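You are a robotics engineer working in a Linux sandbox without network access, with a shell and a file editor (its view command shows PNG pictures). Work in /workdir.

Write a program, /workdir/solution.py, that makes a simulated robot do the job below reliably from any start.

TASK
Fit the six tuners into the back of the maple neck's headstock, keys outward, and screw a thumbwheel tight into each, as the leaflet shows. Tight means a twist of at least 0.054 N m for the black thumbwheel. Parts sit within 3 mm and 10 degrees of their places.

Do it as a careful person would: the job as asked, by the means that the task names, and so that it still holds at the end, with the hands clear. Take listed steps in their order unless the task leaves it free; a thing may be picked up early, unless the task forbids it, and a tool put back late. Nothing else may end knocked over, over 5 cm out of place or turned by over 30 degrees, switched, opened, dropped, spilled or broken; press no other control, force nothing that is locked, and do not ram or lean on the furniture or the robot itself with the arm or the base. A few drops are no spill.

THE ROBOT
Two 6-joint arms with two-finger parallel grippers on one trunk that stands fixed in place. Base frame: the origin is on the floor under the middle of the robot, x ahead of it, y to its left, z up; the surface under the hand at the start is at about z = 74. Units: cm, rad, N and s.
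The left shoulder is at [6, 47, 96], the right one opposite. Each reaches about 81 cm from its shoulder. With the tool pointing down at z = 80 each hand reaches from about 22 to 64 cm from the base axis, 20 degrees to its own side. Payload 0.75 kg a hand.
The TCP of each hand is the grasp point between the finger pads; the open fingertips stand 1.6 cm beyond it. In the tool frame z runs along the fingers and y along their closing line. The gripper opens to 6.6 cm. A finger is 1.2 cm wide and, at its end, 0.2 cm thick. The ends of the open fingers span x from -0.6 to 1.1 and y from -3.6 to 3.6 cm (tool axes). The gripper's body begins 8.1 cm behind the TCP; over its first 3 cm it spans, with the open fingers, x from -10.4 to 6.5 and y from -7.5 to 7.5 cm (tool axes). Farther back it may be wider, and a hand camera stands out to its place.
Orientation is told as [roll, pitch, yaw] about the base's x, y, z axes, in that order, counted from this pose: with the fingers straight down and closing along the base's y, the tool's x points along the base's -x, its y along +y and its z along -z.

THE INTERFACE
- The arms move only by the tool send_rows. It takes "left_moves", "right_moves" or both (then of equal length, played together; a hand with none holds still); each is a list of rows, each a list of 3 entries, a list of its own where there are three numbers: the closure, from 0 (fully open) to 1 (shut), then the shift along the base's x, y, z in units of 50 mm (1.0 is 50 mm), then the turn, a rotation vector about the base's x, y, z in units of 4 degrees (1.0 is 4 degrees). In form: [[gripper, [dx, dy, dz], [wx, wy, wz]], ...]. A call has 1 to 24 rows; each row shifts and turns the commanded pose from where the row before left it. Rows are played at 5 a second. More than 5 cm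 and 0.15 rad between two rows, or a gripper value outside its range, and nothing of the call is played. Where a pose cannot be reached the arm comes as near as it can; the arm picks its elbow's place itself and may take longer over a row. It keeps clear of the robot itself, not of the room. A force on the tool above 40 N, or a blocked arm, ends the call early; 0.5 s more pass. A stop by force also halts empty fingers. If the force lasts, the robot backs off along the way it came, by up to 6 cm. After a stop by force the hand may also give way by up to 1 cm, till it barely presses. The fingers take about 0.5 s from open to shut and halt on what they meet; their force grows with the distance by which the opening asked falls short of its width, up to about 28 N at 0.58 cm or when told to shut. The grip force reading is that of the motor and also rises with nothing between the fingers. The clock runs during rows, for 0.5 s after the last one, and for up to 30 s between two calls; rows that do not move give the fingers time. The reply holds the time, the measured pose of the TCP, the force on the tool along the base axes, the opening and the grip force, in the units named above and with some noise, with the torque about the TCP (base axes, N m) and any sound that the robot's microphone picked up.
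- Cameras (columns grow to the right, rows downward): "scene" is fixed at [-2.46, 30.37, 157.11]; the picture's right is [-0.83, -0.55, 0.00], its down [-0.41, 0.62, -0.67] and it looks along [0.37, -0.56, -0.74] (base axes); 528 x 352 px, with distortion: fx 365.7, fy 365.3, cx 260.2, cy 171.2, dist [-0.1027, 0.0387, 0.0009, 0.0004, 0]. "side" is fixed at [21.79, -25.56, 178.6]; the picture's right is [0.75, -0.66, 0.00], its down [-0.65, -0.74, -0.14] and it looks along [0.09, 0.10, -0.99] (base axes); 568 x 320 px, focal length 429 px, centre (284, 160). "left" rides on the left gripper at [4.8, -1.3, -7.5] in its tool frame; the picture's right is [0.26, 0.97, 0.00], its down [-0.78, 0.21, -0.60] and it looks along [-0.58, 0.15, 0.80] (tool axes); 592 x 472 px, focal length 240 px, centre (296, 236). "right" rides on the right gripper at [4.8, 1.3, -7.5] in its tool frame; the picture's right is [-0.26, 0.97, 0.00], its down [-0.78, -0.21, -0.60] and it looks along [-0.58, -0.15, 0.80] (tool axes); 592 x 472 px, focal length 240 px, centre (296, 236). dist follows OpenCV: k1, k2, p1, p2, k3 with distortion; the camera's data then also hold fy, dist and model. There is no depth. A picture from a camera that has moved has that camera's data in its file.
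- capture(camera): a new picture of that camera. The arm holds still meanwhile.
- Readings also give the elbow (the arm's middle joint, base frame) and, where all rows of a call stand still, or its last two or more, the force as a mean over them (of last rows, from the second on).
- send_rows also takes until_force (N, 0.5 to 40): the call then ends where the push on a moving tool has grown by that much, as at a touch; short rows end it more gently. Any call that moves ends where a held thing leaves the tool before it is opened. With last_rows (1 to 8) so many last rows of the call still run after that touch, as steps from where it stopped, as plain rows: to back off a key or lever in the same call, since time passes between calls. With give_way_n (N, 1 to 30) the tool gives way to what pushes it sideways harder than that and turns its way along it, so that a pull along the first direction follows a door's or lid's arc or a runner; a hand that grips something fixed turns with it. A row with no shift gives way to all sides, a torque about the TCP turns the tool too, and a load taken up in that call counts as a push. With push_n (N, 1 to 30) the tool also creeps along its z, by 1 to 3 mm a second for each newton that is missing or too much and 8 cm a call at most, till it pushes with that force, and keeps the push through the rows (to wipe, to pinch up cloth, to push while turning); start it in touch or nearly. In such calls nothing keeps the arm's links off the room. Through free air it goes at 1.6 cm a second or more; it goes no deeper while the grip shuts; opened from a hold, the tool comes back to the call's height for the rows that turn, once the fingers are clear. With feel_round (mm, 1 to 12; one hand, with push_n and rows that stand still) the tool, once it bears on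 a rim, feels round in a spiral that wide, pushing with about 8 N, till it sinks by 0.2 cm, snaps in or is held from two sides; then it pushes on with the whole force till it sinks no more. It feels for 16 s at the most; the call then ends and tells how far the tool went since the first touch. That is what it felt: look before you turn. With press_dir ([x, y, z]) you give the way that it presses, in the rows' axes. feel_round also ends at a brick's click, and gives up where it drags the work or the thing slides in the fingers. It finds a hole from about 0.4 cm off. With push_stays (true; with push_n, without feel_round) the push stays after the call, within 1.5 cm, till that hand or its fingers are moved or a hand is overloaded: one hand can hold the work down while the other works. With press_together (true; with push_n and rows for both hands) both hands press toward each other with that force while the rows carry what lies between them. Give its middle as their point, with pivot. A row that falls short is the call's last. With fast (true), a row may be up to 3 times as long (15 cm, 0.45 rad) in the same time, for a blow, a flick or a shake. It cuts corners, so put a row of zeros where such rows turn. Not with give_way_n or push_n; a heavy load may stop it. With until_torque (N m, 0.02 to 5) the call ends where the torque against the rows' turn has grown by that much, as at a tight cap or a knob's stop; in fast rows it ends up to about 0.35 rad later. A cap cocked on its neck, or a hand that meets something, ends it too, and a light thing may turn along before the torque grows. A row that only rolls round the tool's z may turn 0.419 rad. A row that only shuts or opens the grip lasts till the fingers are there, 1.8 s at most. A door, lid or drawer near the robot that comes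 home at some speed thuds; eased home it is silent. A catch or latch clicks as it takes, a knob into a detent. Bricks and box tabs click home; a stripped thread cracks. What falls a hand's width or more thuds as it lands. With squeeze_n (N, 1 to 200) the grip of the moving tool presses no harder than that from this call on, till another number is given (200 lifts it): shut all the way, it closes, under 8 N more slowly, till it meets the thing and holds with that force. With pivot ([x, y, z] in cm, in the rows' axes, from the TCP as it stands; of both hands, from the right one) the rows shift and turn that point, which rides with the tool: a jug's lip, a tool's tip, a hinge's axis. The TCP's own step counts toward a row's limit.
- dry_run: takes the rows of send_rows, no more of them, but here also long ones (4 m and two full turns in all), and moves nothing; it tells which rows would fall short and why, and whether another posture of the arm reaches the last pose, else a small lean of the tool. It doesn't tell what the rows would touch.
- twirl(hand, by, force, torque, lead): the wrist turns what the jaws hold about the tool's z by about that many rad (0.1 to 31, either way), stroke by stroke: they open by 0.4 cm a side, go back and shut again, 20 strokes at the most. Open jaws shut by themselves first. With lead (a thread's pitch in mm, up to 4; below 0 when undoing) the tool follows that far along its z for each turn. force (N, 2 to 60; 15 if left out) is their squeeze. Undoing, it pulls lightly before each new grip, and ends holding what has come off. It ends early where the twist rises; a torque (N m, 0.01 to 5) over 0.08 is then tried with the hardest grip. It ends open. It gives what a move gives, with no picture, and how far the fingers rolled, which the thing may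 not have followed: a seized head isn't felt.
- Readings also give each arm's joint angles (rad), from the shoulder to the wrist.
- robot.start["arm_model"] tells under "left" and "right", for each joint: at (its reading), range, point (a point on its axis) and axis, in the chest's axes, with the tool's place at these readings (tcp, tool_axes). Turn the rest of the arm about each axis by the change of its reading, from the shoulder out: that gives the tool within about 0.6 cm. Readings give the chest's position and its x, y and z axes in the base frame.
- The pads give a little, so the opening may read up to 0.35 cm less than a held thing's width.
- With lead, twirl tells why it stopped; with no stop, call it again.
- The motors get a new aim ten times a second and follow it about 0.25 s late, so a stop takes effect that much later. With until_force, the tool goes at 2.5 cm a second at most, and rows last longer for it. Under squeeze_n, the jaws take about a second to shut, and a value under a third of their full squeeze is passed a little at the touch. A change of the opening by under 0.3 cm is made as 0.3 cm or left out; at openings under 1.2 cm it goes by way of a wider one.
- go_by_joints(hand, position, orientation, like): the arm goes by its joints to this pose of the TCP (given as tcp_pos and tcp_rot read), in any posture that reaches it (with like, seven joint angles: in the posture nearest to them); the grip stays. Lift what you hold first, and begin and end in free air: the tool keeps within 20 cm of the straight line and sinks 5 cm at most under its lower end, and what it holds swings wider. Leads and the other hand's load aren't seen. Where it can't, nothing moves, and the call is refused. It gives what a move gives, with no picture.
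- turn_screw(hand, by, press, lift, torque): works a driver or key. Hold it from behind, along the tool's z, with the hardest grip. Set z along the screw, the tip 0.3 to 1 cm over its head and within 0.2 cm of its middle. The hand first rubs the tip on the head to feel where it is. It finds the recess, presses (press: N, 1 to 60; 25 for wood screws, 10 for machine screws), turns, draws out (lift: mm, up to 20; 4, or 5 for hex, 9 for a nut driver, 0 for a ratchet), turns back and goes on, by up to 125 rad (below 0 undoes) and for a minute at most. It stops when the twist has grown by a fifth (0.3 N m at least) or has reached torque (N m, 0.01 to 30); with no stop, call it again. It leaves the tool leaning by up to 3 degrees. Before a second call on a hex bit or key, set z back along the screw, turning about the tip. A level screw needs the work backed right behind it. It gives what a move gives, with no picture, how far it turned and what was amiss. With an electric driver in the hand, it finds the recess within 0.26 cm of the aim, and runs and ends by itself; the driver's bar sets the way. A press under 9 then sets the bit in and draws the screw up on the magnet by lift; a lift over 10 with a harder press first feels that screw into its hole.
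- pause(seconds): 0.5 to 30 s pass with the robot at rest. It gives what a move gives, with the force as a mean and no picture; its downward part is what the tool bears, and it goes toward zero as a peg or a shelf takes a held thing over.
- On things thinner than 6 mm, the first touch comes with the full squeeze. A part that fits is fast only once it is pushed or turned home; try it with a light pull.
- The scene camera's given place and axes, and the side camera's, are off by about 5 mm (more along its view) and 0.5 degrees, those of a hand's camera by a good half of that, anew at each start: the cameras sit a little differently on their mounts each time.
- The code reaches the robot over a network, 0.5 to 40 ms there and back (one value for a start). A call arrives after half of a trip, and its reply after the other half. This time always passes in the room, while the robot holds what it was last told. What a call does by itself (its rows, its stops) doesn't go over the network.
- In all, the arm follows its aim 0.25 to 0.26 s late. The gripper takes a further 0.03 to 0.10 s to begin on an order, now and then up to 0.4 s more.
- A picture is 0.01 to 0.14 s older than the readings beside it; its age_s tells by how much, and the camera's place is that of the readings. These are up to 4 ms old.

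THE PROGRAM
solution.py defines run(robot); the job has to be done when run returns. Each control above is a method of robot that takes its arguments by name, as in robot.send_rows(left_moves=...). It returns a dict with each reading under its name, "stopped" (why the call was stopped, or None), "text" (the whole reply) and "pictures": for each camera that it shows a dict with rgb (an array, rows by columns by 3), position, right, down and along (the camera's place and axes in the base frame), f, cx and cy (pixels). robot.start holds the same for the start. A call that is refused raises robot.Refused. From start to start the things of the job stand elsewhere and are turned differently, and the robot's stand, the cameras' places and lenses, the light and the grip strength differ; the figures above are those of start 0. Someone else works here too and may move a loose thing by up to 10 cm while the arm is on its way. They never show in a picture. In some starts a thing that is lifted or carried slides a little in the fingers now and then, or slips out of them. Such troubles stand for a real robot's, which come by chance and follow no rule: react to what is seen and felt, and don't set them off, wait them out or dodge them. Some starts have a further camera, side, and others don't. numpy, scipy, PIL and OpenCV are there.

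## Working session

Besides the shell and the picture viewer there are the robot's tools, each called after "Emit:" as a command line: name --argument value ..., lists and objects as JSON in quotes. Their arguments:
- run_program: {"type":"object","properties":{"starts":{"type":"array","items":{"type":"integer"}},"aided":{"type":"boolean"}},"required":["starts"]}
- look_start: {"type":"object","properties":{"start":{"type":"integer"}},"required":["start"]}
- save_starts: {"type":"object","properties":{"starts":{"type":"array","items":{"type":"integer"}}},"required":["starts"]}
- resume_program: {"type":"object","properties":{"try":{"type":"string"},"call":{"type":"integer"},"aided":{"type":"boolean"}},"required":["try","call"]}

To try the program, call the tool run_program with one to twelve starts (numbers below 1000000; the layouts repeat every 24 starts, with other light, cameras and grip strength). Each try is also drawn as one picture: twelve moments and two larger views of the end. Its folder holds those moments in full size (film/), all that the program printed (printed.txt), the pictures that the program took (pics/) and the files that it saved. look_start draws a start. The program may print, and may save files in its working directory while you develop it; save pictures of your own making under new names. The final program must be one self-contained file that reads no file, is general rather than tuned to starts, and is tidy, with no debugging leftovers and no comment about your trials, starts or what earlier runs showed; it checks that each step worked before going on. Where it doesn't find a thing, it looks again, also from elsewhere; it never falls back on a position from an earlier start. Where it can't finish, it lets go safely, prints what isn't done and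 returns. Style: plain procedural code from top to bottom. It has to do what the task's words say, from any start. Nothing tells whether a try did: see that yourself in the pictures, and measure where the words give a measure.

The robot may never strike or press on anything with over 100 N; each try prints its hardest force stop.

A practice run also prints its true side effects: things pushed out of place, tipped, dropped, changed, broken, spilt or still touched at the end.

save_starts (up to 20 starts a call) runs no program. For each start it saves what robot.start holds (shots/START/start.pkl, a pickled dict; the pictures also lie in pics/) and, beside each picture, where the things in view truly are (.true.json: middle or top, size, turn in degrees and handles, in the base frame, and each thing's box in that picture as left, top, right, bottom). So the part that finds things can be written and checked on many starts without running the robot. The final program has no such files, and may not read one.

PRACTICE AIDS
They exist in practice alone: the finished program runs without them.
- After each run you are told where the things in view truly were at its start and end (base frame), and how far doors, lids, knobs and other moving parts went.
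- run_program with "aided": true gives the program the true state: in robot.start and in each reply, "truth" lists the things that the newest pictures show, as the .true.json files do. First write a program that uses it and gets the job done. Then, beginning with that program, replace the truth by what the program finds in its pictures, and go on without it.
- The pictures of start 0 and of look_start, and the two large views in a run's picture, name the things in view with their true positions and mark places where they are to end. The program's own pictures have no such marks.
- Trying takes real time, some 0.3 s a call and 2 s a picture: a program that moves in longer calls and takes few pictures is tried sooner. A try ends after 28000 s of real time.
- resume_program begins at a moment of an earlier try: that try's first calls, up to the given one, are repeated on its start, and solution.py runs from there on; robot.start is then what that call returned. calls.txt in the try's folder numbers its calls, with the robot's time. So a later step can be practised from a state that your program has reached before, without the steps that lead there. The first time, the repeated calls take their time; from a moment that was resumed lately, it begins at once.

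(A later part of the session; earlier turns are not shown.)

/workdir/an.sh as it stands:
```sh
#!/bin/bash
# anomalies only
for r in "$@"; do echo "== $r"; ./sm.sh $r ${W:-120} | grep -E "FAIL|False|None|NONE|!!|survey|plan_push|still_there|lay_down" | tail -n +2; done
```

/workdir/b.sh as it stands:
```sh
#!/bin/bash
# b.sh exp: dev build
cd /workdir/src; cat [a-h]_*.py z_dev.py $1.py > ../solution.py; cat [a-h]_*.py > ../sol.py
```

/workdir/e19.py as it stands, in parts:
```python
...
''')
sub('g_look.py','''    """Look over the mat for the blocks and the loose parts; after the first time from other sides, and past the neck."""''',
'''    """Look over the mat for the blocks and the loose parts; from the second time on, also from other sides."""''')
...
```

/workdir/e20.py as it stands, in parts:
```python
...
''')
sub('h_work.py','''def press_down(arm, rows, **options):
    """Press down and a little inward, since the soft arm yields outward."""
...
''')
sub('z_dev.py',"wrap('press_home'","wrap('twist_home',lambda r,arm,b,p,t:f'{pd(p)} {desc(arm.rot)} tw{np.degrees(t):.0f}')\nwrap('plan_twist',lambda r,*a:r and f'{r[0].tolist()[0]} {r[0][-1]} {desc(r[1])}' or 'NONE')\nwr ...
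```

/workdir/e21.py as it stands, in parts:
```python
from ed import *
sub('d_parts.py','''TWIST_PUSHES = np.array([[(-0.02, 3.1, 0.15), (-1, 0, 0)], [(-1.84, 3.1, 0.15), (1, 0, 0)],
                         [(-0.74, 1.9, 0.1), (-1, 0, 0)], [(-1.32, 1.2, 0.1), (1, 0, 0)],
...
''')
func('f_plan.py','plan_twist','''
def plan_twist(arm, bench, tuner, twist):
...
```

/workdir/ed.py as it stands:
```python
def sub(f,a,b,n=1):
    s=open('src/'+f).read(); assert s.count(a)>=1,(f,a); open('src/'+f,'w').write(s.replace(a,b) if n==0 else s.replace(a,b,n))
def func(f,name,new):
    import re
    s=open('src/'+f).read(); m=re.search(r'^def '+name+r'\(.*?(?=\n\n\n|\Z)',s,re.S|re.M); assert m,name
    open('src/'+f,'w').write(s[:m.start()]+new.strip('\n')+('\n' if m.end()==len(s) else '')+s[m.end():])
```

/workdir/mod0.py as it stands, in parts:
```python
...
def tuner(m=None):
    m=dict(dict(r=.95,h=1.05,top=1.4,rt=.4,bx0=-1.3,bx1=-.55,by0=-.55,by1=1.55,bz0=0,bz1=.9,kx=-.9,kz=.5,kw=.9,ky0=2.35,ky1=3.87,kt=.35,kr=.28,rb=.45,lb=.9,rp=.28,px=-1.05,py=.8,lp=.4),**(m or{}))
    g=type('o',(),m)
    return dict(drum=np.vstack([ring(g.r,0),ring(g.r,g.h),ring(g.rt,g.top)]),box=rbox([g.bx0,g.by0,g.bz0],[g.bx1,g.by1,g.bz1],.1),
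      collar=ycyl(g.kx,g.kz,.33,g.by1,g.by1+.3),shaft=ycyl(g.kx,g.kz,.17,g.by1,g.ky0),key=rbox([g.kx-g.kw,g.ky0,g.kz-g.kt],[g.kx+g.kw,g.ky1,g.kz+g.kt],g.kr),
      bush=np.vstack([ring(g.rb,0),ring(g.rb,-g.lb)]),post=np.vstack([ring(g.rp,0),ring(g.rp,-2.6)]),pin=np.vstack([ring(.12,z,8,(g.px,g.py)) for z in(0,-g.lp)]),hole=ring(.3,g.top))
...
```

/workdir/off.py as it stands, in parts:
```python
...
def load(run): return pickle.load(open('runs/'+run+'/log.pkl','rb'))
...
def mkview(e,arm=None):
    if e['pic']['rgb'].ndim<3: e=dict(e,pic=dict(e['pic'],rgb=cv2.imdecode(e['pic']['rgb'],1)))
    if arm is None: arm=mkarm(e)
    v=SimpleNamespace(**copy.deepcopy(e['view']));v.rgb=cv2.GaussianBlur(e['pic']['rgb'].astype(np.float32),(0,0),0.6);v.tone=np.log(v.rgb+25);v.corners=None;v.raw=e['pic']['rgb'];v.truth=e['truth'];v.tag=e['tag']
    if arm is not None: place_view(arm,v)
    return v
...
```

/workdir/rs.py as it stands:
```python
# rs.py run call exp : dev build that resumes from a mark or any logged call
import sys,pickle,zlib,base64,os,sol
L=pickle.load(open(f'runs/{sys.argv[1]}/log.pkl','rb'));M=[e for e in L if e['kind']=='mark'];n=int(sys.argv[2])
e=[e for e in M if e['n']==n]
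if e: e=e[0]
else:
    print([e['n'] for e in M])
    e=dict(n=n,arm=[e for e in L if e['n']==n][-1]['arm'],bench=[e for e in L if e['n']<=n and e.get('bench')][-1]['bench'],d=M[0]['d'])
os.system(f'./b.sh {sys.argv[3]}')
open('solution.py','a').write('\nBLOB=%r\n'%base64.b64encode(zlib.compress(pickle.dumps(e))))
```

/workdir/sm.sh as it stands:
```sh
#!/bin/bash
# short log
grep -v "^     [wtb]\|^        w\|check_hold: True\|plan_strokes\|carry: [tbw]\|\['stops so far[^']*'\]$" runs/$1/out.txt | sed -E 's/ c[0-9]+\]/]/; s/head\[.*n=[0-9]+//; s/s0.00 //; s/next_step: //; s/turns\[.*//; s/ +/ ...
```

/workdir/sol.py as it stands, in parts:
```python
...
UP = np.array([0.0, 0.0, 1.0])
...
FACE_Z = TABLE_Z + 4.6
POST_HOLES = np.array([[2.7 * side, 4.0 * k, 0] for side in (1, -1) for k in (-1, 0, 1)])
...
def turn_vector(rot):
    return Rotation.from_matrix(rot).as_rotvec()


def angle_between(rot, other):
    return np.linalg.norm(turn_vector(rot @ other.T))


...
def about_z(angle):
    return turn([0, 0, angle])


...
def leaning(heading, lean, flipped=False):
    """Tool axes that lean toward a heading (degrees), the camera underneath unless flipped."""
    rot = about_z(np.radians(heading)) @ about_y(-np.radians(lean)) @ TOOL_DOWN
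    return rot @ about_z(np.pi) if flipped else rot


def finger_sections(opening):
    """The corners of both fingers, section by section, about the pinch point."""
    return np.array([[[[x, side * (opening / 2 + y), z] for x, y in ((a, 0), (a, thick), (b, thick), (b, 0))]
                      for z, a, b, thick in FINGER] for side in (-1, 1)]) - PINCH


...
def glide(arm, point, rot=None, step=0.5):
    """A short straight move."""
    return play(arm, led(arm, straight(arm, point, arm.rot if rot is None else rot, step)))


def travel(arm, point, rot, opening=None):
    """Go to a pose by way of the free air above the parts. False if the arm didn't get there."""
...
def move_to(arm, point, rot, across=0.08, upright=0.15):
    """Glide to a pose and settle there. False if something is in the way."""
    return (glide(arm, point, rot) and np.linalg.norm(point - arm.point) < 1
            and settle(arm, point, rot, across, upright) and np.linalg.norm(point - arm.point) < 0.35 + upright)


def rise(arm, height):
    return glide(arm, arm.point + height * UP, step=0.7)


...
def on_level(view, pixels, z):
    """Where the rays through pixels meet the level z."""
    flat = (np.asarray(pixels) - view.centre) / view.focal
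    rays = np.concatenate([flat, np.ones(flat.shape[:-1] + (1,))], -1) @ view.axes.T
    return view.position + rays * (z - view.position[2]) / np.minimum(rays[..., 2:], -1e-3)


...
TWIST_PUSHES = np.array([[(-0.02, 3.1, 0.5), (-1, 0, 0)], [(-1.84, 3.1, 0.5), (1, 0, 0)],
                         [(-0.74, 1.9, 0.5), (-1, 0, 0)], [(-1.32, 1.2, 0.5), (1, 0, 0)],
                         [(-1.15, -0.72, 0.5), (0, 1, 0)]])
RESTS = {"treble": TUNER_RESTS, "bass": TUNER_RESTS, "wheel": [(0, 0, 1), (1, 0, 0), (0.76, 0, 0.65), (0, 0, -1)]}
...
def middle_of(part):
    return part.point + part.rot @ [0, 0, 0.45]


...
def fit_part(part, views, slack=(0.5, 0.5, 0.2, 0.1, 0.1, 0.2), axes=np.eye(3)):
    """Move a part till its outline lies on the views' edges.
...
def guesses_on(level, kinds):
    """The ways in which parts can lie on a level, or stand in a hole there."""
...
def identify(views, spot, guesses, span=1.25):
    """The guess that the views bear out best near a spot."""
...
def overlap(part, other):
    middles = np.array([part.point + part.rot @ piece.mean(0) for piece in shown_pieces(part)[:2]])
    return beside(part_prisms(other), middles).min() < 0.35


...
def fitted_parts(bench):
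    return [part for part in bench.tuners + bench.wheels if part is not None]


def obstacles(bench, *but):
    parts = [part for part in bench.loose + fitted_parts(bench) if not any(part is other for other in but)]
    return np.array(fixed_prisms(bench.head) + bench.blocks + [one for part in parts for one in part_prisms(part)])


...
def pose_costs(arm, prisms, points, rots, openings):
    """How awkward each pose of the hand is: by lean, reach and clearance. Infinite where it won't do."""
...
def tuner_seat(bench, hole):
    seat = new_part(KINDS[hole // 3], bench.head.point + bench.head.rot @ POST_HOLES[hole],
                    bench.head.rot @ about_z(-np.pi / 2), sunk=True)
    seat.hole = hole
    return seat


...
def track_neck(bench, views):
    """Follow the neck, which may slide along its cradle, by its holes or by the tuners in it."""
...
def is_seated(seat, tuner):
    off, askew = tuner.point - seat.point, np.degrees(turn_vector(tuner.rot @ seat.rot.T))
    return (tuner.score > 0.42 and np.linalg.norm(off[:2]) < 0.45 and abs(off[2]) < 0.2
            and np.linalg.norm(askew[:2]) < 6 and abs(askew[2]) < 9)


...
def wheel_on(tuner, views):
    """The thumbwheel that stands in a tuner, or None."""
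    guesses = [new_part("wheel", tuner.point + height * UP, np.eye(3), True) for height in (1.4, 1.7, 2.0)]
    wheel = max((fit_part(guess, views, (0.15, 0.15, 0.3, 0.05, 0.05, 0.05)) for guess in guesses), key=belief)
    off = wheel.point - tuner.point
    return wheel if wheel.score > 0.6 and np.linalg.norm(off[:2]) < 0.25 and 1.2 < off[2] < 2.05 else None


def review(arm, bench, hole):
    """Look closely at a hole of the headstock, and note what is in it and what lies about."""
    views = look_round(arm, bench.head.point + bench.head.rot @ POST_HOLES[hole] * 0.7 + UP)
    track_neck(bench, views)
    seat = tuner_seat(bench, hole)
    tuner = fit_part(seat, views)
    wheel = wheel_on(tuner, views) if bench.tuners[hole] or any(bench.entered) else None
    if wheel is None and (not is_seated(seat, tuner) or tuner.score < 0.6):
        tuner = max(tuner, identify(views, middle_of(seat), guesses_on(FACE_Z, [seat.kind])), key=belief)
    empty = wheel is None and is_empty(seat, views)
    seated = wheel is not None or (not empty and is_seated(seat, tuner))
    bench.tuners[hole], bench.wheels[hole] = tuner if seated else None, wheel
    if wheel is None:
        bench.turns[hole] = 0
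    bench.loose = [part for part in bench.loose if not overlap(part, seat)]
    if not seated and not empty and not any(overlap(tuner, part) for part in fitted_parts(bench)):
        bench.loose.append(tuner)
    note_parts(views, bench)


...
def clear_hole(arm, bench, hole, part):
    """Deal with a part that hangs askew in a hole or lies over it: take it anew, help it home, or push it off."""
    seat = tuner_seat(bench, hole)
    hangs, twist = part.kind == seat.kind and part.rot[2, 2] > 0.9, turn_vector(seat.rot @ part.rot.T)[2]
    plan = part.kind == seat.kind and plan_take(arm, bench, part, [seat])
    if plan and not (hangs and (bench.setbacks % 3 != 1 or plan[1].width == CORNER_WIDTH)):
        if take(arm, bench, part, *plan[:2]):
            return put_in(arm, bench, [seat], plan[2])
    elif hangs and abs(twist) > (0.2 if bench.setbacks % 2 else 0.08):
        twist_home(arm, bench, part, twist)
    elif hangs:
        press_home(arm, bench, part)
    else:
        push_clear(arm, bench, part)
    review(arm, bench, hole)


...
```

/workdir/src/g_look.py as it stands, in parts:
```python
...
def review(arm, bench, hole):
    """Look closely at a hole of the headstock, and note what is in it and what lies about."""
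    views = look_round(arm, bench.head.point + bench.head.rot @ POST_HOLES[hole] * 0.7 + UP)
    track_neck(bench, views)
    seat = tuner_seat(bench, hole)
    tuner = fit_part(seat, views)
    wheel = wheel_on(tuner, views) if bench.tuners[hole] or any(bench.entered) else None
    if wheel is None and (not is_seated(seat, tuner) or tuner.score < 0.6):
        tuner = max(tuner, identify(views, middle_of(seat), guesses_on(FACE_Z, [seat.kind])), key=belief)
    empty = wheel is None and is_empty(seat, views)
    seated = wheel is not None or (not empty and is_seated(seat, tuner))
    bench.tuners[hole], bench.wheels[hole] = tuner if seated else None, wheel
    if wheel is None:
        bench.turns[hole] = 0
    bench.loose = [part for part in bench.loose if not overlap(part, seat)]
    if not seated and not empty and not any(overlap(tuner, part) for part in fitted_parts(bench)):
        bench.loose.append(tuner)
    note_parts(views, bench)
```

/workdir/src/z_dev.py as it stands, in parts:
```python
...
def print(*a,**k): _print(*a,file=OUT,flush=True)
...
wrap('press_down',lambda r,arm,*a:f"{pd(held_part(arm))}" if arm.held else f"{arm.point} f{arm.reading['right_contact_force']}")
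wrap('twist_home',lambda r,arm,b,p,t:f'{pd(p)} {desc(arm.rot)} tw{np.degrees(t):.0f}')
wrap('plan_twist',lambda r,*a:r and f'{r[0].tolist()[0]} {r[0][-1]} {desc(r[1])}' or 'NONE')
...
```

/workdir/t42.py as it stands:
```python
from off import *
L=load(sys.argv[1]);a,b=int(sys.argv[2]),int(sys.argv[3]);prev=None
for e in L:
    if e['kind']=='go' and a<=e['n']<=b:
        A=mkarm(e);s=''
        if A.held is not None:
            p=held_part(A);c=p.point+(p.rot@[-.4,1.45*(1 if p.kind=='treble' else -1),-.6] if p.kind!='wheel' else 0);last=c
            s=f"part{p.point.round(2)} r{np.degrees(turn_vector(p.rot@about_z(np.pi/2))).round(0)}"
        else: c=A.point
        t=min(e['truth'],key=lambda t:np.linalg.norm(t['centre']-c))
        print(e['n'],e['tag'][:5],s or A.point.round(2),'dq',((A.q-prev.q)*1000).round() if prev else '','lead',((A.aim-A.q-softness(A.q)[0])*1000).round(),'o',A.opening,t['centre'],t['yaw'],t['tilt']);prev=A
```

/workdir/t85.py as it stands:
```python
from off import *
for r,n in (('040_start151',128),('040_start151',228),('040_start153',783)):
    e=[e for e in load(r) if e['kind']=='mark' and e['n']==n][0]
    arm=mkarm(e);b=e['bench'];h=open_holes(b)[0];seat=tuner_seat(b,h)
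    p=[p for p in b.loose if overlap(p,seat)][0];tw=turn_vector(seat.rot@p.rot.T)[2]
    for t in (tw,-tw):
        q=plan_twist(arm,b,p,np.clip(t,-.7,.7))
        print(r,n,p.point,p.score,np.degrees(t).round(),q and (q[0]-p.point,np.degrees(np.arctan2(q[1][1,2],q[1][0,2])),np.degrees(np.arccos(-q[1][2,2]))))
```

```bash
cd /workdir; ./sm.sh 042_start151 200;  python3 t42.py 042_start151 128 170 | grep twist | cut -c1-200; python3 rs.py 040_start151 228 x15
```

```text
[128 219s] plan_twist: [64.42214249439596, -4.682056217045981, 79.74533257319663] [65.23 -4.16 79.75] h40 l50 s0
   [141 237s] twist_home: t*[66.39 -5.08 78.93] y-71 t16 s0.48 |true[0.46 0.3 0.33] y-72 t9 h40 l50 s-0 tw-19
   [147 246s] review: 1 None => 001000
   [147 246s] plan_twist: [64.60177942004483, -4.693318667443096, 79.74533257319663] [65.42 -4.06 79.75] h40 l50 s0
   [161 269s] twist_home: t*[66.81 -5. 78.68] y-70 t3 s0.59 |true[ 0.01 -0.36 -0.17] y-91 t0 h40 l49 s-0 tw-20
   [167 278s] review: 1 t*[66.66 -4.89 78.62] y-91 t0 s0.64 |true[-0.04 0.02 -0.03] y-91 t0 => 011000
129 twist [64.5  -4.72 81.87] dq  lead [ -0.   2.   0. -14.   2.  19.] o 0.0 [68.1, -4.1, 78.4] -70.0 8
130 twist [64.31 -4.64 79.56] dq [  4.  42.  -9.   2. -23.  -0.] lead [-0. -3. -1. 10. -7. -8.] o 0.0 [68.1, -4.1, 78.4] -70.0 8
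131 twist [64.31 -4.57 79.64] dq [  0.  -1.   1.  11.  -4. -11.] lead [-2. -2. -9.  2.  8.  3.] o 0.0 [68.1, -4.1, 78.4] -70.0 8
132 twist [64.44 -4.63 79.93] dq [ -4.  -1. -12.  10.  19.  -6.] lead [-1. -1. -2. -9. -3.  9.] o 0.0 [68.1, -4.1, 78.4] -70.0 8
133 twist [64.78 -4.45 79.54] dq [ -1.  25. -38.  -8.  14.   5.] lead [  2.  -0.  -6. -26.  -4.  28.] o 0.0 [68.1, -4.1, 78.4] -70.0 8
134 twist [64.88 -4.44 79.61] dq [  2.   1.  -2. -31.  -5.  33.] lead [ 3. -1. -7. -4. -8.  6.] o 0.0 [68.2, -4.1, 78.4] -71.0 8
135 twist [64.85 -4.26 79.68] dq [  4.   3. -11. -24.   9.  27.] lead [ -0.   3.  -7.  20.  -2. -21.] o 0.0 [68.2, -4.1, 78.4] -72.0 8
136 twist [64.97 -4.22 79.83] dq [ -1.   1.  -4.  10.  -3. -13.] lead [ -4.   2.   5.  23. -18. -24.] o 0.0 [68.2, -4.1, 78.4] -72.0 8
137 twist [65.12 -4.06 79.73] dq [  1.  14. -28. -11.  19.  14.] lead [ -5.  -1.   1.  19.  -6. -20.] o 0.0 [68.2, -4.1, 78.3] -72.0 9
138 twist [65.19 -4.02 79.82] dq [ -2.   0.  -0.  29.  -5. -29.] lead [ -5.  -1.   8.  -4. -10.   1.] o 0.0 [68.2, -4.1, 78.3] -72.0 9
139 twist [65.2  -4.07 79.78] dq [  2.  -1.   2. -25.  -4.  17.] lead [ -8.  -1.   7.  12.  -6. -16.] o 0.0 [68.2, -4.1, 78.3] -72.0 10
140 twist [65.   -4.19 79.36] dq [ -0.  -3.  21.  16. -17. -12.] lead [-4. -9.  8.  6.  2. -5.] o 0.0 [68.2, -4.1, 78.3] -72.0 10
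141 twist [64.99 -4.4  80.78] dq [ -2. -30.   7. -22.  31.  22.] lead [-2. -8.  3. -1.  3.  2.] o 0.0 [68.2, -4.1, 78.3] -72.0 9
148 twist [64.57 -4.7  81.62] dq [ 218. -182.  518. -516. -768.  891.] lead [ 3. -2.  3. -9. -4. 11.] o 0.0 [68.2, -4.1, 78.3] -72.0 9
149 twist [64.48 -4.62 79.7 ] dq [  2.  35.  -2.  25. -33. -28.] lead [ 2.  1. -5. -9. -4. 13.] o 0.0 [68.2, -4.1, 78.3] -72.0 9
150 twist [64.65 -4.66 79.82] dq [-1. -0.  0. -7. -9. 14.] lead [-2.  1. -0. -7.  1.  9.] o 0.0 [68.2, -4.1, 78.3] -72.0 9
151 twist [65.04 -4.54 79.51] dq [ -0.  28. -54. -45.  38.  44.] lead [ -3.   1.  -8.  19.   1. -19.] o 0.0 [68.2, -4.2, 78.3] -75.0 9
152 twist [65.06 -4.3  79.67] dq [  1.   1.  -1.  24.  -9. -23.] lead [  0.  -0. -10.   7.   2.  -8.] o 0.0 [68.2, -4.2, 78.3] -76.0 10
153 twist [65.16 -4.26 79.91] dq [-0.  0. -9. -6.  8. -3.] lead [-4. -0. -6.  8.  5. -5.] o 0.0 [68.3, -4.2, 78.3] -78.0 10
154 twist [65.19 -4.42 79.82] dq [-2. -1.  5.  8. -3.  1.] lead [-3.  1. -4.  5.  8. -6.] o 0.0 [68.3, -4.3, 78.3] -80.0 10
155 twist [65.21 -4.21 79.61] dq [  4.  14. -26. -31.  21.  31.] lead [  1.  -5.   6.  15.  -8. -14.] o 0.0 [68.4, -4.6, 78.1] -89.0 8
156 twist [65.21 -4.08 79.53] dq [ -1.   6.  -8.  19.   4. -18.] lead [ -1.   2. -12. -10.   2.   9.] o 0.0 [68.4, -4.6, 78.1] -89.0 8
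157 twist [65.51 -4.18 79.83] dq [ -0.  -0.  -6. -32.  -5.  24.] lead [ -4.   3.  -7.  16.  -8. -15.] o 0.0 [68.4, -4.6, 78.1] -91.0 10
158 twist [65.59 -3.96 80.05] dq [  1.   1.  -2.  18. -11.  -1.] lead [ -1.   2.   3.  13.  -3. -15.] o 0.0 [68.4, -4.6, 78.1] -91.0 9
159 twist [65.41 -4.02 79.76] dq [ -0.  -0.   7.  13.   2. -26.] lead [-0.  2.  1.  1.  4.  3.] o 0.0 [68.4, -4.6, 78.0] -91.0 0
160 twist [65.12 -4.33 79.36] dq [  0.  -8.  23. -13.  -3.  19.] lead [ -1.  -3.  -2.  12.   5. -12.] o 0.0 [68.4, -4.6, 78.0] -91.0 0
161 twist [65.07 -4.42 80.87] dq [ -0. -33.  11. -21.  24.  21.] lead [-1. -5. -2.  0. 10.  2.] o 0.0 [68.4, -4.6, 78.0] -91.0 0
```

```bash
cd /workdir; cat > e22.py <<'EOF'
from ed import *
func('f_plan.py','plan_twist','''
def plan_twist(arm, bench, tuner, seat):
    """How shut fingers can best push a tuner round toward its seat: the places that they pass, and their axes."""
    twist = turn_vector(tuner.rot @ seat.rot.T)[2]
    rots = np.array([leaning(heading, lean) for heading in range(-60, 121, 10) for lean in range(0, 66, 5)])
    tips = finger_sections(0)[:, 0].reshape(-1, 3) @ rots.transpose(0, 2, 1)
    foot = np.c_[tips.mean(1)[:, :2], tips[..., 2].min(1)]
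    options = []
    for place, way in TWIST_PUSHES * [1, -1 if tuner.kind == "bass" else 1, 1]:
        lever = np.cross(way, place)[2] * np.sign(twist)
        path, costs = [], 2 / lever if lever > 0 else np.inf
        for share, gap in ((0, 0.5), (0.3, 0), (0.65, 0), (1, -0.15)):
            axes = about_z(twist - share * np.clip(twist, -0.9, 0.9)) @ seat.rot
            back = ((tips - foot[:, None]) @ axes @ way).max(1, keepdims=True) + gap
            path.append(seat.point + (place - back * way) @ axes.T - foot)
            prisms = obstacles(bench, tuner) if share else obstacles(bench)
            costs = costs + pose_costs(arm, prisms, path[-1], rots, np.zeros(len(rots))) / 4
        options.append((costs.min(), np.array(path)[:, costs.argmin()], rots[costs.argmin()]))
    cost, *push = min(options, key=lambda option: option[0])
    return push if np.isfinite(cost) else None
''')
func('h_work.py','twist_home','''
def twist_home(arm, bench, tuner, seat):
    """Push a tuner round in its hole, toward where its pin drops in."""
    push = plan_twist(arm, bench, tuner, seat)
    if push:
        points, rot = push
        if travel(arm, points[0] + 2 * UP, rot, 0) and all(move_to(arm, point, rot, 0.1, 0.2) for point in points):
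            glide(arm, points[-2], rot)
        rise(arm, 2)
''')
sub('h_work.py','twist_home(arm, bench, part, twist)','twist_home(arm, bench, part, seat)')
sub('z_dev.py'," tw{np.degrees(t):.0f}","")
EOF
python3 e22.py; python3 rs.py 040_start151 228 x15; python3 names.py sol.py; sed -i 's/for t in (tw,-tw):/for t in (tw,):/; s/np.clip(t,-.7,.7)/seat/' t85.py; python3 t85.py
```

```text
undefined set() | unused ['run']
040_start151 128 [66.391 -5.083 78.929] 0.480196340779331 -19.0 (array([[-2.049,  0.5  ,  0.817],
       [-1.52 ,  0.794,  0.817],
       [-1.435,  0.946,  0.817],
       [-1.178,  1.09 ,  0.817]]), np.float64(40.0), np.float64(50.0))
040_start151 228 [66.63  -5.103 79.539] 0.4701146716550873 -49.0 (array([[-2.331, -0.475,  0.206],
       [-1.906,  0.362,  0.206],
       [-1.785,  0.778,  0.206],
       [-1.423,  1.157,  0.206]]), np.float64(29.999999999999996), np.float64(50.0))
040_start153 783 [57.454 -8.41  78.8  ] 0.7767135940244906 -106.0 (array([[-0.835, -2.211,  0.888],
       [-1.357, -1.486,  0.888],
       [-1.698, -1.031,  0.888],
       [-1.75 , -0.332,  0.888]]), np.float64(49.99999999999999), np.float64(25.000000000000004))
```

Emit:
resume_program --try "040_start151" --call 228 --aided true

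```text
start 151: the program ran to its end; ended at 662 s after 188 calls; force stops 2, the hardest at 40 N; side effects: none; picture: runs/043_start151/film.png
truly, at the start (base frame, cm): treble side tuner middle [52.3, -0.4, 76.6], turned -85.0 degrees; treble side tuner middle [52.8, -5.9, 76.6], turned -85.0 degrees; treble side tuner middle [53.2, -11.4, 76.6], turned -85.0 degrees; bass side tuner middle [47.0, 7.6, 75.3], turned -51.0 degrees; bass side tuner middle [45.5, -6.5, 76.6], turned -85.0 degrees; bass side tuner middle [45.9, -12.0, 76.6], turned -85.0 degrees; black thumbwheel middle [39.1, -24.0, 74.8], turned 156.0 degrees; black thumbwheel middle [39.1, -7.2, 74.8], turned 77.0 degrees; black thumbwheel middle [49.9, -39.1, 74.8], turned -148.0 degrees; black thumbwheel middle [57.1, -25.5, 74.8], turned 150.0 degrees; black thumbwheel middle [51.6, -33.9, 75.5], turned 13.0 degrees; black thumbwheel middle [55.9, -18.6, 74.8], turned 17.0 degrees; tuner block middle [49.1, -6.4, 75.6], turned -85.0 degrees; red tape gun middle [55.7, 19.4, 76.9], turned 2.0 degrees; thumbwheel block middle [48.3, -27.0, 74.8], turned -90.0 degrees; maple guitar neck middle [64.3, -29.2, 77.6], turned -90.0 degrees
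truly, at the end (base frame, cm): treble side tuner middle [68.0, -4.0, 78.3], turned -63.0 degrees; treble side tuner middle [41.1, 5.3, 74.8], turned -82.0 degrees; treble side tuner middle [68.3, -0.6, 78.0], turned -89.0 degrees; bass side tuner middle [47.0, 7.6, 75.3], turned -51.0 degrees; bass side tuner middle [45.5, -6.6, 76.6], turned -85.0 degrees; bass side tuner middle [45.9, -12.0, 76.6], turned -85.0 degrees; black thumbwheel middle [39.1, -24.0, 74.8], turned 156.0 degrees; black thumbwheel middle [39.1, -7.2, 74.8], turned 77.0 degrees; black thumbwheel middle [49.9, -39.1, 74.8], turned -148.0 degrees; black thumbwheel middle [57.1, -25.5, 74.8], turned 150.0 degrees; black thumbwheel middle [51.6, -33.9, 75.5], turned 13.0 degrees; black thumbwheel middle [55.9, -18.6, 74.8], turned 17.0 degrees; tuner leaflet middle [81.3, -12.2, 87.3], turned -90.0 degrees; tuner block middle [49.1, -6.4, 75.6], turned -85.0 degrees; maple guitar neck middle [64.2, -29.3, 77.6], turned -90.0 degrees; thumbwheel block middle [48.3, -27.0, 74.8], turned -90.0 degrees
truly, parts that move: brown carton back bottom flap turns from 90 (shut) to 0 (open) degrees: 0 at the start, 0 to 0 on the way, 0 at the end
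```

```bash
cd /workdir; ./sm.sh 043_start151 200;  python3 t42.py 043_start151 228 270 | grep twist | cut -c1-200
```

```text
[228 382s] plan_twist: [64.29896414645553, -5.578249661623655, 79.74533257319663] [65.21 -3.95 79.75] h30 l50 s0
   [241 401s] twist_home: t*[66.63 -5.1 79.54] y-41 t5 s0.47 |true[ 0.05 0.19 -0.44] y-45 t8 h30 l49 s0
   [247 409s] review: 1 None => 001000
   [253 420s] inspect: t*[51.02 -6.37 77.15] y-85 t2 s0.78 |true[0.05 0.05 0.02] y-85 t0 n=10
   [262 436s] take: True w2.38 h33 l51 s1 open2.48 t[50.85 -6.48 79.88] y-85 t1 |true[0.12 0.06 0.11] y-84 t1
   [268 445s] move_to: FAILED off[0.33 0.06 1.21]
   [268 445s] insert: False off[0.35 0.07 4.15] t[66.88 -4.87 82.75] y-90 t1 |true[-0.26 -0.02 -0.29] y-88 t13
   [271 448s] move_to: FAILED off[0.33 0.05 1.07]
   [271 448s] insert: False off[ 0.23 -0.03 4.02] t[66.75 -4.96 82.62] y-90 t1 |true[-0.33 -0.03 -0.24] y-88 t14
   [277 456s] move_to: FAILED off[0.21 0.02 1.13]
   [277 456s] insert: False off[ 0.08 -0.21 2.38] t[66.61 -5.15 80.98] y-90 t1 |true[-0.88 -0.14 -0.49] y-83 t33
   [289 469s] move_to: FAILED off[ 0.4 -0.13 1.26]
   [289 469s] insert: False off[0.32 0. 2.51] t[66.85 -4.93 81.11] y-90 t1 |true[-1.13 -0.25 -0.63] y-80 t37
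   [296 482s] lay_down: t[40.28 4.99 76.16] y-90 t0 s1.00 |true[-0.96 0.02 -0.76] y-82 t36
   [302 491s] review: 1 None => 001000
   [302 491s] plan_twist: [64.37705065904923, -5.665229239765881, 79.74533257319663] [65.21 -3.99 79.75] h40 l50 s0
   [315 510s] twist_home: t*[66.82 -4.94 78.61] y-39 t2 s0.53 |true[-0.17 -0.03 0.25] y-48 t10 h40 l49 s0
   [321 519s] review: 1 None => 001000
   [321 519s] plan_twist: [64.3588722715301, -5.428047747039118, 79.74533257319663] [65.21 -3.99 79.75] h40 l50 s0
   [338 543s] twist_home: t*[66.77 -4.95 78.62] y-45 t3 s0.58 |true[-0.32 0.03 0.24] y-45 t10 h39 l49 s-0
   [344 552s] review: 1 None => 001000
   [344 552s] plan_twist: [64.37227647608826, -5.629686565943904, 79.74533257319663] [65.21 -3.99 79.75] h40 l50 s0
   [356 570s] twist_home: t*[66.96 -4.85 78.64] y-40 t3 s0.54 |true[-0.39 -0.12 0.23] y-42 t10 h40 l50 s0
   [362 579s] review: 1 None => 001000
   [362 579s] plan_twist: [64.3802040705644, -5.686149734020388, 79.74533257319663] [65.21 -3.99 79.75] h40 l50 s0
   [374 598s] twist_home: t*[66.79 -4.96 78.65] y-38 t2 s0.58 |true[ 0.29 -0.32 0.21] y-62 t10 h40 l50 s-0
   [382 608s] review: 1 None => 001000
   [382 608s] plan_twist: [64.31908667888098, -4.896889768337346, 79.74533257319663] [65.21 -3.99 79.75] h40 l50 s0
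   [396 629s] twist_home: t*[66.75 -5.04 78.69] y-62 t2 s0.56 |true[-0.17 0.09 0.15] y-63 t10 h40 l50 s-0
   [402 638s] review: 1 None => 001000
   [402 638s] plan_twist: [64.31895095079939, -4.890715893304119, 79.74533257319663] [65.21 -3.99 79.75] h40 l50 s0
   [410 652s] twist_home: t*[66.77 -5.03 78.67] y-62 t3 s0.58 |true[-0.19 0.07 0.15] y-63 t10 h40 l49 s0
   [416 662s] review: 1 None => 001000
229 twist [64.33 -5.66 81.81] dq  lead [  0.   2.   2. -18.  -4.  14.] o 0.0 [67.5, -3.7, 78.5] -42.0 10
230 twist [64.26 -5.67 79.66] dq [  2.  39.  -2. -64. -31.  66.] lead [  2.   1.  -6.   6.  -5. -10.] o 0.0 [67.5, -3.7, 78.5] -42.0 10
231 twist [64.21 -5.55 79.7 ] dq [  0.  -1.   1.  15.  -4. -17.] lead [ 1.  1. -6. -9. -6.  7.] o 0.0 [67.5, -3.7, 78.5] -42.0 10
232 twist [64.6  -4.76 79.81] dq [  9.  33. -74.  17.  46. -15.] lead [ 0.  4. -6.  4. -4. -8.] o 0.0 [67.6, -3.7, 78.4] -45.0 8
233 twist [64.83 -4.65 80.09] dq [ -2.  -0.   1.  -7. -19.  -4.] lead [ -4.   4.   7.   5. -13.  -4.] o 0.0 [67.6, -3.7, 78.4] -45.0 8
234 twist [64.69 -4.67 79.7 ] dq [ -1.   1.  13.   4. -17.  -1.] lead [-4.  3.  4.  6. -4. -3.] o 0.0 [67.6, -3.7, 78.4] -45.0 8
235 twist [64.71 -4.43 79.56] dq [  6.  18. -45.  12.  52.  -8.] lead [ 2.  1. -8.  1. -2. -0.] o 0.0 [67.6, -3.7, 78.4] -45.0 8
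236 twist [64.86 -4.27 79.86] dq [  1.   0.  -5. -12.  -7.  14.] lead [ -3.   1.  -3.  13.  -9. -15.] o 0.0 [67.6, -3.7, 78.4] -45.0 8
237 twist [65.13 -4.07 79.65] dq [ -2.  24. -48.  49.  33. -50.] lead [ -1.   2.  -6. -15.  -4.  13.] o 0.0 [67.6, -3.7, 78.4] -45.0 8
238 twist [65.32 -3.92 79.94] dq [  2.   0.   1. -34. -17.  33.] lead [ 1.  2.  1.  7. -3. -8.] o 0.0 [67.6, -3.7, 78.4] -45.0 8
239 twist [65.13 -3.9  79.76] dq [  0.  -0.   1.  23.   8. -12.] lead [ 1.  2.  3. -6. -6.  4.] o 0.0 [67.6, -3.7, 78.4] -45.0 8
240 twist [64.86 -4.33 79.54] dq [ -1. -17.  41. -35. -19.  28.] lead [-2. -6.  8.  7. -5. -9.] o 0.0 [67.6, -3.7, 78.4] -45.0 8
241 twist [64.76 -4.36 81.16] dq [  1. -33.   3.  32.  36. -32.] lead [-3. -5.  5. -1. -2. -2.] o 0.0 [67.6, -3.7, 78.4] -45.0 8
```

```bash
cd /workdir; cat > e23.py <<'EOF'
from ed import *
sub('f_plan.py','((0, 0.5), (0.3, 0), (0.65, 0), (1, -0.15))','((0, 0.5), (0.1, -0.1), (0.4, -0.2), (0.7, -0.25), (1, -0.3))')
sub('f_plan.py','''            prisms = obstacles(bench, tuner) if share else obstacles(bench)
            costs = costs + pose_costs(arm, prisms, path[-1], rots, np.zeros(len(rots))) / 4
''','''            prisms = obstacles(bench, tuner) if share else obstacles(bench)
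            costs = costs + pose_costs(arm, prisms, path[-1], rots, np.zeros(len(rots))) / 5
''')
sub('d_parts.py','(-1.15, -0.72, 0.5)','(-0.95, -0.72, 0.5)')
sub('h_work.py','glide(arm, points[-2], rot)','glide(arm, points[-3], rot)')
sub('g_look.py','''    if not seated and not empty and not any(overlap(tuner, part) for part in fitted_parts(bench)):
''','''    neighbours = [part for part in fitted_parts(bench) if np.linalg.norm((part.point - tuner.point)[:2]) < 2.5]
    if not seated and not empty and not neighbours:
''')
EOF
python3 e23.py; python3 rs.py 040_start151 228 x15; python3 names.py sol.py; python3 t85.py
```

```text
undefined set() | unused ['run']
040_start151 128 [66.391 -5.083 78.929] 0.480196340779331 -19.0 (array([[-1.985,  0.311,  0.817],
       [-1.405,  0.542,  0.817],
       [-1.264,  0.681,  0.817],
       [-1.153,  0.793,  0.817],
       [-1.028,  0.89 ,  0.817]]), np.float64(40.0), np.float64(50.0))
040_start151 228 [66.63  -5.103 79.539] 0.4701146716550873 -49.0 (array([[-2.112, -0.611,  0.206],
       [-1.7  , -0.022,  0.206],
       [-1.601,  0.347,  0.206],
       [-1.484,  0.646,  0.206],
       [-1.266,  0.911,  0.206]]), np.float64(40.0), np.float64(50.0))
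040_start153 783 [57.454 -8.41  78.8  ] 0.7767135940244906 -106.0 (array([[-2.854,  0.371,  0.888],
       [-2.22 ,  0.71 ,  0.888],
       [-1.833,  1.202,  0.888],
       [-1.34 ,  1.553,  0.888],
       [-0.748,  1.716,  0.888]]), np.float64(40.0), np.float64(25.000000000000004))
```

Emit:
resume_program --try "040_start151" --call 228 --aided true

```text
start 151: the program ran to its end; ended at 421 s after 30 calls; force stops 0; side effects: none; picture: runs/044_start151/film.png
truly, at the start (base frame, cm): treble side tuner middle [52.3, -0.4, 76.6], turned -85.0 degrees; treble side tuner middle [52.8, -5.9, 76.6], turned -85.0 degrees; treble side tuner middle [53.2, -11.4, 76.6], turned -85.0 degrees; bass side tuner middle [47.0, 7.6, 75.3], turned -51.0 degrees; bass side tuner middle [45.5, -6.5, 76.6], turned -85.0 degrees; bass side tuner middle [45.9, -12.0, 76.6], turned -85.0 degrees; black thumbwheel middle [39.1, -24.0, 74.8], turned 156.0 degrees; black thumbwheel middle [39.1, -7.2, 74.8], turned 77.0 degrees; black thumbwheel middle [49.9, -39.1, 74.8], turned -148.0 degrees; black thumbwheel middle [57.1, -25.5, 74.8], turned 150.0 degrees; black thumbwheel middle [51.6, -33.9, 75.5], turned 13.0 degrees; black thumbwheel middle [55.9, -18.6, 74.8], turned 17.0 degrees; tuner block middle [49.1, -6.4, 75.6], turned -85.0 degrees; red tape gun middle [55.7, 19.4, 76.9], turned 2.0 degrees; thumbwheel block middle [48.3, -27.0, 74.8], turned -90.0 degrees; maple guitar neck middle [64.3, -29.2, 77.6], turned -90.0 degrees
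truly, at the end (base frame, cm): treble side tuner middle [68.4, -4.7, 78.0], turned -90.0 degrees; treble side tuner middle [52.8, -5.9, 76.6], turned -85.0 degrees; treble side tuner middle [68.3, -0.6, 78.0], turned -89.0 degrees; bass side tuner middle [47.0, 7.6, 75.3], turned -51.0 degrees; bass side tuner middle [45.5, -6.6, 76.6], turned -85.0 degrees; bass side tuner middle [45.9, -12.0, 76.6], turned -85.0 degrees; black thumbwheel middle [39.1, -24.0, 74.8], turned 156.0 degrees; black thumbwheel middle [39.1, -7.2, 74.8], turned 77.0 degrees; black thumbwheel middle [49.9, -39.1, 74.8], turned -148.0 degrees; black thumbwheel middle [57.1, -25.5, 74.8], turned 150.0 degrees; black thumbwheel middle [51.6, -33.9, 75.5], turned 13.0 degrees; black thumbwheel middle [55.9, -18.6, 74.8], turned 17.0 degrees; tuner leaflet middle [81.3, -12.2, 87.3], turned -90.0 degrees; tuner block middle [49.1, -6.4, 75.6], turned -85.0 degrees; maple guitar neck middle [64.2, -29.3, 77.6], turned -90.0 degrees; thumbwheel block middle [48.3, -27.0, 74.8], turned -90.0 degrees
```

```bash
cd /workdir; nproc; cat > t86.py <<'EOF'
from off import *
from multiprocessing import Pool
cv2.setNumThreads(1)
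def job(r):
    L=load(r);P=[e for e in L if e['kind']=='pic' and e['tag']=='review'];out=[]
    for k in range(0,len(P)-2,3):
        E=P[k:k+3];b=E[0]['bench']
        if not any(b.wheels): continue
        V=[mkview(e) for e in E];track_neck(b,V)
        c=on_level(V[1],V[1].centre+[0,-0.45*V[1].focal],FACE_Z+1)
        h=int(np.argmin([np.linalg.norm(b.head.point+b.head.rot@POST_HOLES[j]*.7+UP-c) for j in range(6)]))
        seat=tuner_seat(b,h);t=fit_part(seat,V);w=wheel_on(t,V)
        if w is None: out.append(f'{r} {E[0]["n"]} h{h} nowheel {t.score:.2f}');continue
        if not is_seated(seat,t) or t.score<.6:
            u=identify(V,middle_of(seat),guesses_on(FACE_Z,[seat.kind]))
            out.append(f'{r} {E[0]["n"]} h{h} seated {is_seated(seat,t)} {t.score:.2f} alt {u.score:.2f} ang {np.degrees(angle_between(u.rot,seat.rot)):.0f} off {(u.point-seat.point).round(2)}')
        else: out.append('ok')
    return out
R=['040_start%d'%k for k in(144,145,146,149,152,153,163)]+['033_start103','037_start136','037_start133']
with Pool(4) as p:
    for o in p.map(job,R):
        print(o.count('ok'),'ok');print('\n'.join(x for x in o if x!='ok'))
EOF
OMP_NUM_THREADS=1 OPENBLAS_NUM_THREADS=1 timeout 560 python3 t86.py
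```

```text
2
17 ok
040_start144 405 h2 seated True 0.59 alt 0.53 ang 4 off [0.07 0.01 0.02]
040_start144 487 h1 seated True 0.51 alt 0.52 ang 18 off [0.05 0.01 0.57]
040_start144 541 h1 seated True 0.57 alt 0.57 ang 4 off [0.02 0.09 0.01]
040_start144 570 h1 seated True 0.52 alt 0.48 ang 4 off [ 0.24  0.1  -0.01]
040_start144 715 h0 seated True 0.60 alt 0.60 ang 2 off [0.01 0.04 0.05]
040_start144 752 h0 seated True 0.60 alt 0.57 ang 13 off [0.06 0.15 0.7 ]
040_start144 1230 h2 seated True 0.50 alt 0.55 ang 18 off [0.23 0.07 0.67]
25 ok

16 ok
040_start146 948 h2 seated True 0.54 alt 0.53 ang 2 off [ 0.06  0.01 -0.06]
040_start146 976 h2 seated True 0.55 alt 0.55 ang 3 off [ 0.1   0.07 -0.06]
040_start146 1005 h2 seated True 0.56 alt 0.56 ang 3 off [ 0.02  0.04 -0.03]
040_start146 1193 h2 seated True 0.50 alt 0.50 ang 2 off [ 0.15  0.07 -0.13]
040_start146 1266 h1 seated True 0.58 alt 0.47 ang 81 off [ 0.39 -0.05  1.06]
040_start146 1415 h1 seated True 0.58 alt 0.59 ang 2 off [ 0.06  0.   -0.03]
040_start146 1506 h1 seated True 0.57 alt 0.58 ang 4 off [-0.    0.   -0.02]
040_start146 2261 h2 seated True 0.52 alt 0.46 ang 70 off [0.06 0.02 0.94]
040_start146 2267 h1 seated True 0.58 alt 0.57 ang 3 off [-0.01 -0.08  0.02]
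18 ok
040_start149 555 h2 seated True 0.50 alt 0.54 ang 4 off [ 0.32 -0.09  0.83]
040_start149 792 h0 seated True 0.60 alt 0.60 ang 3 off [0.09 0.04 0.05]
040_start149 1005 h5 seated True 0.53 alt 0.54 ang 3 off [0.26 0.18 0.91]
040_start149 1042 h5 seated True 0.59 alt 0.56 ang 5 off [ 0.1  -0.02  0.1 ]
040_start149 1443 h2 seated True 0.55 alt 0.60 ang 3 off [0.02 0.06 0.15]
20 ok
040_start152 388 h2 seated True 0.59 alt 0.59 ang 2 off [0.01 0.05 0.  ]
040_start152 426 h2 seated True 0.58 alt 0.58 ang 4 off [-0.08  0.07 -0.04]
040_start152 1145 h2 seated True 0.60 alt 0.60 ang 3 off [0.05 0.03 0.06]
6 ok
040_start153 779 h0 nowheel 0.41
040_start153 797 h0 nowheel 0.41
040_start153 814 h0 nowheel 0.41
040_start153 831 h0 nowheel 0.42
040_start153 849 h0 nowheel 0.42
040_start153 866 h0 nowheel 0.41
040_start153 883 h0 nowheel 0.44
040_start153 901 h0 nowheel 0.43
23 ok

17 ok
033_start103 602 h2 seated True 0.55 alt 0.55 ang 2 off [ 0.04 -0.02 -0.04]
033_start103 665 h2 seated True 0.55 alt 0.56 ang 2 off [ 0.06 -0.02  0.  ]
033_start103 814 h2 seated True 0.51 alt 0.52 ang 2 off [-0.04 -0.05  0.01]
033_start103 844 h1 seated True 0.59 alt 0.48 ang 88 off [0.75 0.35 0.85]
033_start103 1103 h0 seated True 0.59 alt 0.54 ang 6 off [ 0.07 -0.1  -0.07]
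033_start103 1808 h2 seated True 0.55 alt 0.54 ang 4 off [0.03 0.14 0.06]
033_start103 1820 h0 seated True 0.56 alt 0.56 ang 4 off [ 0.02  0.1  -0.02]
22 ok
037_start136 1290 h2 seated True 0.58 alt 0.59 ang 4 off [0.01 0.02 0.07]
037_start136 1302 h0 seated True 0.57 alt 0.58 ang 4 off [0.01 0.06 0.05]
25 ok
```

```bash
cd /workdir; cat > e24.py <<'EOF'
from ed import *
sub('g_look.py','''    if wheel is None and (not is_seated(seat, tuner) or tuner.score < 0.6):
        tuner = max(tuner, identify(views, middle_of(seat), guesses_on(FACE_Z, [seat.kind])), key=belief)
''','''    if not is_seated(seat, tuner) or (wheel is None and tuner.score < 0.6):
        tuner = max(tuner, identify(views, middle_of(seat), guesses_on(FACE_Z, [seat.kind])), key=belief)
    if tuner.score > 0.6 and angle_between(tuner.rot, seat.rot) > 0.25:
        wheel = None
''')
EOF
python3 e24.py; W=150 ./an.sh 040_start144 040_start145 040_start146 040_start149 040_start152 040_start163 | sed -E 's/\|true.*//'
```

```text
== 040_start144
   [135 237s] lay_down: t[ 43.59 -40.81 75.44] y-9 t88 s1.00 
   [267 499s] lay_down: b[ 43.89 -38.63 75.5 ] y-3 t89 s1.00 
   [539 1071s] stroke: FAILED
   [933 1899s] insert: False off[0.38 0.16 0.29] w[51.81 -3.96 80.59] y-160 t1 
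== 040_start145
   [396 779s] stroke: FAILED
   [529 1051s] stroke: FAILED
== 040_start146
   [183 325s] lay_down: t[ 48.86 -40.4 75.57] y8 t90 s1.00 
   !! 313 press_down 602.4 ['the right tool went since the first touch: [0.29, 0.1, -0.04]', 'stopped in row 10 (right hand): the force on the tool passe
   !! 349 press_down 679.0 ['the right tool went since the first touch: [0.14, 0.06, 0.03]', 'stopped in row 10 (right hand): the force on the tool passe
   [383 735s] lay_down: w[ 53.16 -39.88 74.68] y-165 t49 s1.00 
   [403 769s] insert: False off[-0.01 0.01 0.3 ] w[67.58 -0.85 80.6 ] y-140 t0 
   [420 800s] lay_down: w[ 53.56 -39.87 74.59] y-164 t43 s1.00 
   [448 841s] insert: False off[0.21 0.08 0.25] w[67.7 -0.73 80.55] y-140 t1 
   [458 856s] lay_down: w[ 53.28 -39.86 74.7 ] y-164 t48 s1.00 
   [486 899s] lay_down: w[ 47.42 -39.91 74.92] y-125 t90 s1.00 
   [514 944s] lay_down: w[ 53.22 -39.99 74.63] y-165 t48 s1.00 
   [520 955s] inspect: None n=5
   [556 998s] survey: [[51.6, -0.6, 77.2], [48.8, -26.8, 75.6]] => 111111
   [584 1047s] insert: False off[0.2 0.15 0.67] w[67.63 -0.67 80.97] y-140 t1 
   [945 1610s] move_to: FAILED off[-0.46 0.51 1. ]
   [946 1612s] stroke: FAILED
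   [1000 1695s] move_to: FAILED off[-0.49 -0.33 -0.72]
   [1001 1697s] stroke: FAILED
   [1232 2053s] insert: False off[-0.5 0.6 0.23] w[66.91 -4.19 80.53] y-147 t1 
   [1246 2068s] insert: False off[-0.64 0.53 0.22] w[66.81 -4.25 80.52] y-148 t1 
   [1254 2077s] insert: False off[-0.01 -0.09 0.39] w[67.45 -4.88 80.69] y-150 t1 
== 040_start149
   [77 155s] review: 2 None => 000000
   [154 294s] review: 2 None => 000000
   [284 538s] lay_down: t[ 36.04 -40.54 75.37] y-32 t92 s1.00 
   !! 309 press_down 601.0 ['the right tool went since the first touch: [0.39, 0.16, -0.08]', 'stopped in row 10 (right hand): the force on the tool pass
   [1052 2119s] inspect: None n=1
   [1088 2161s] survey: [[40.3, -10.2, 77.2], [39.5, -26.9, 75.6]] => 333113
   [1281 2534s] lay_down: w[ 38.09 -40.16 74.87] y-80 t97 s1.00 
== 040_start152
== 040_start163
```

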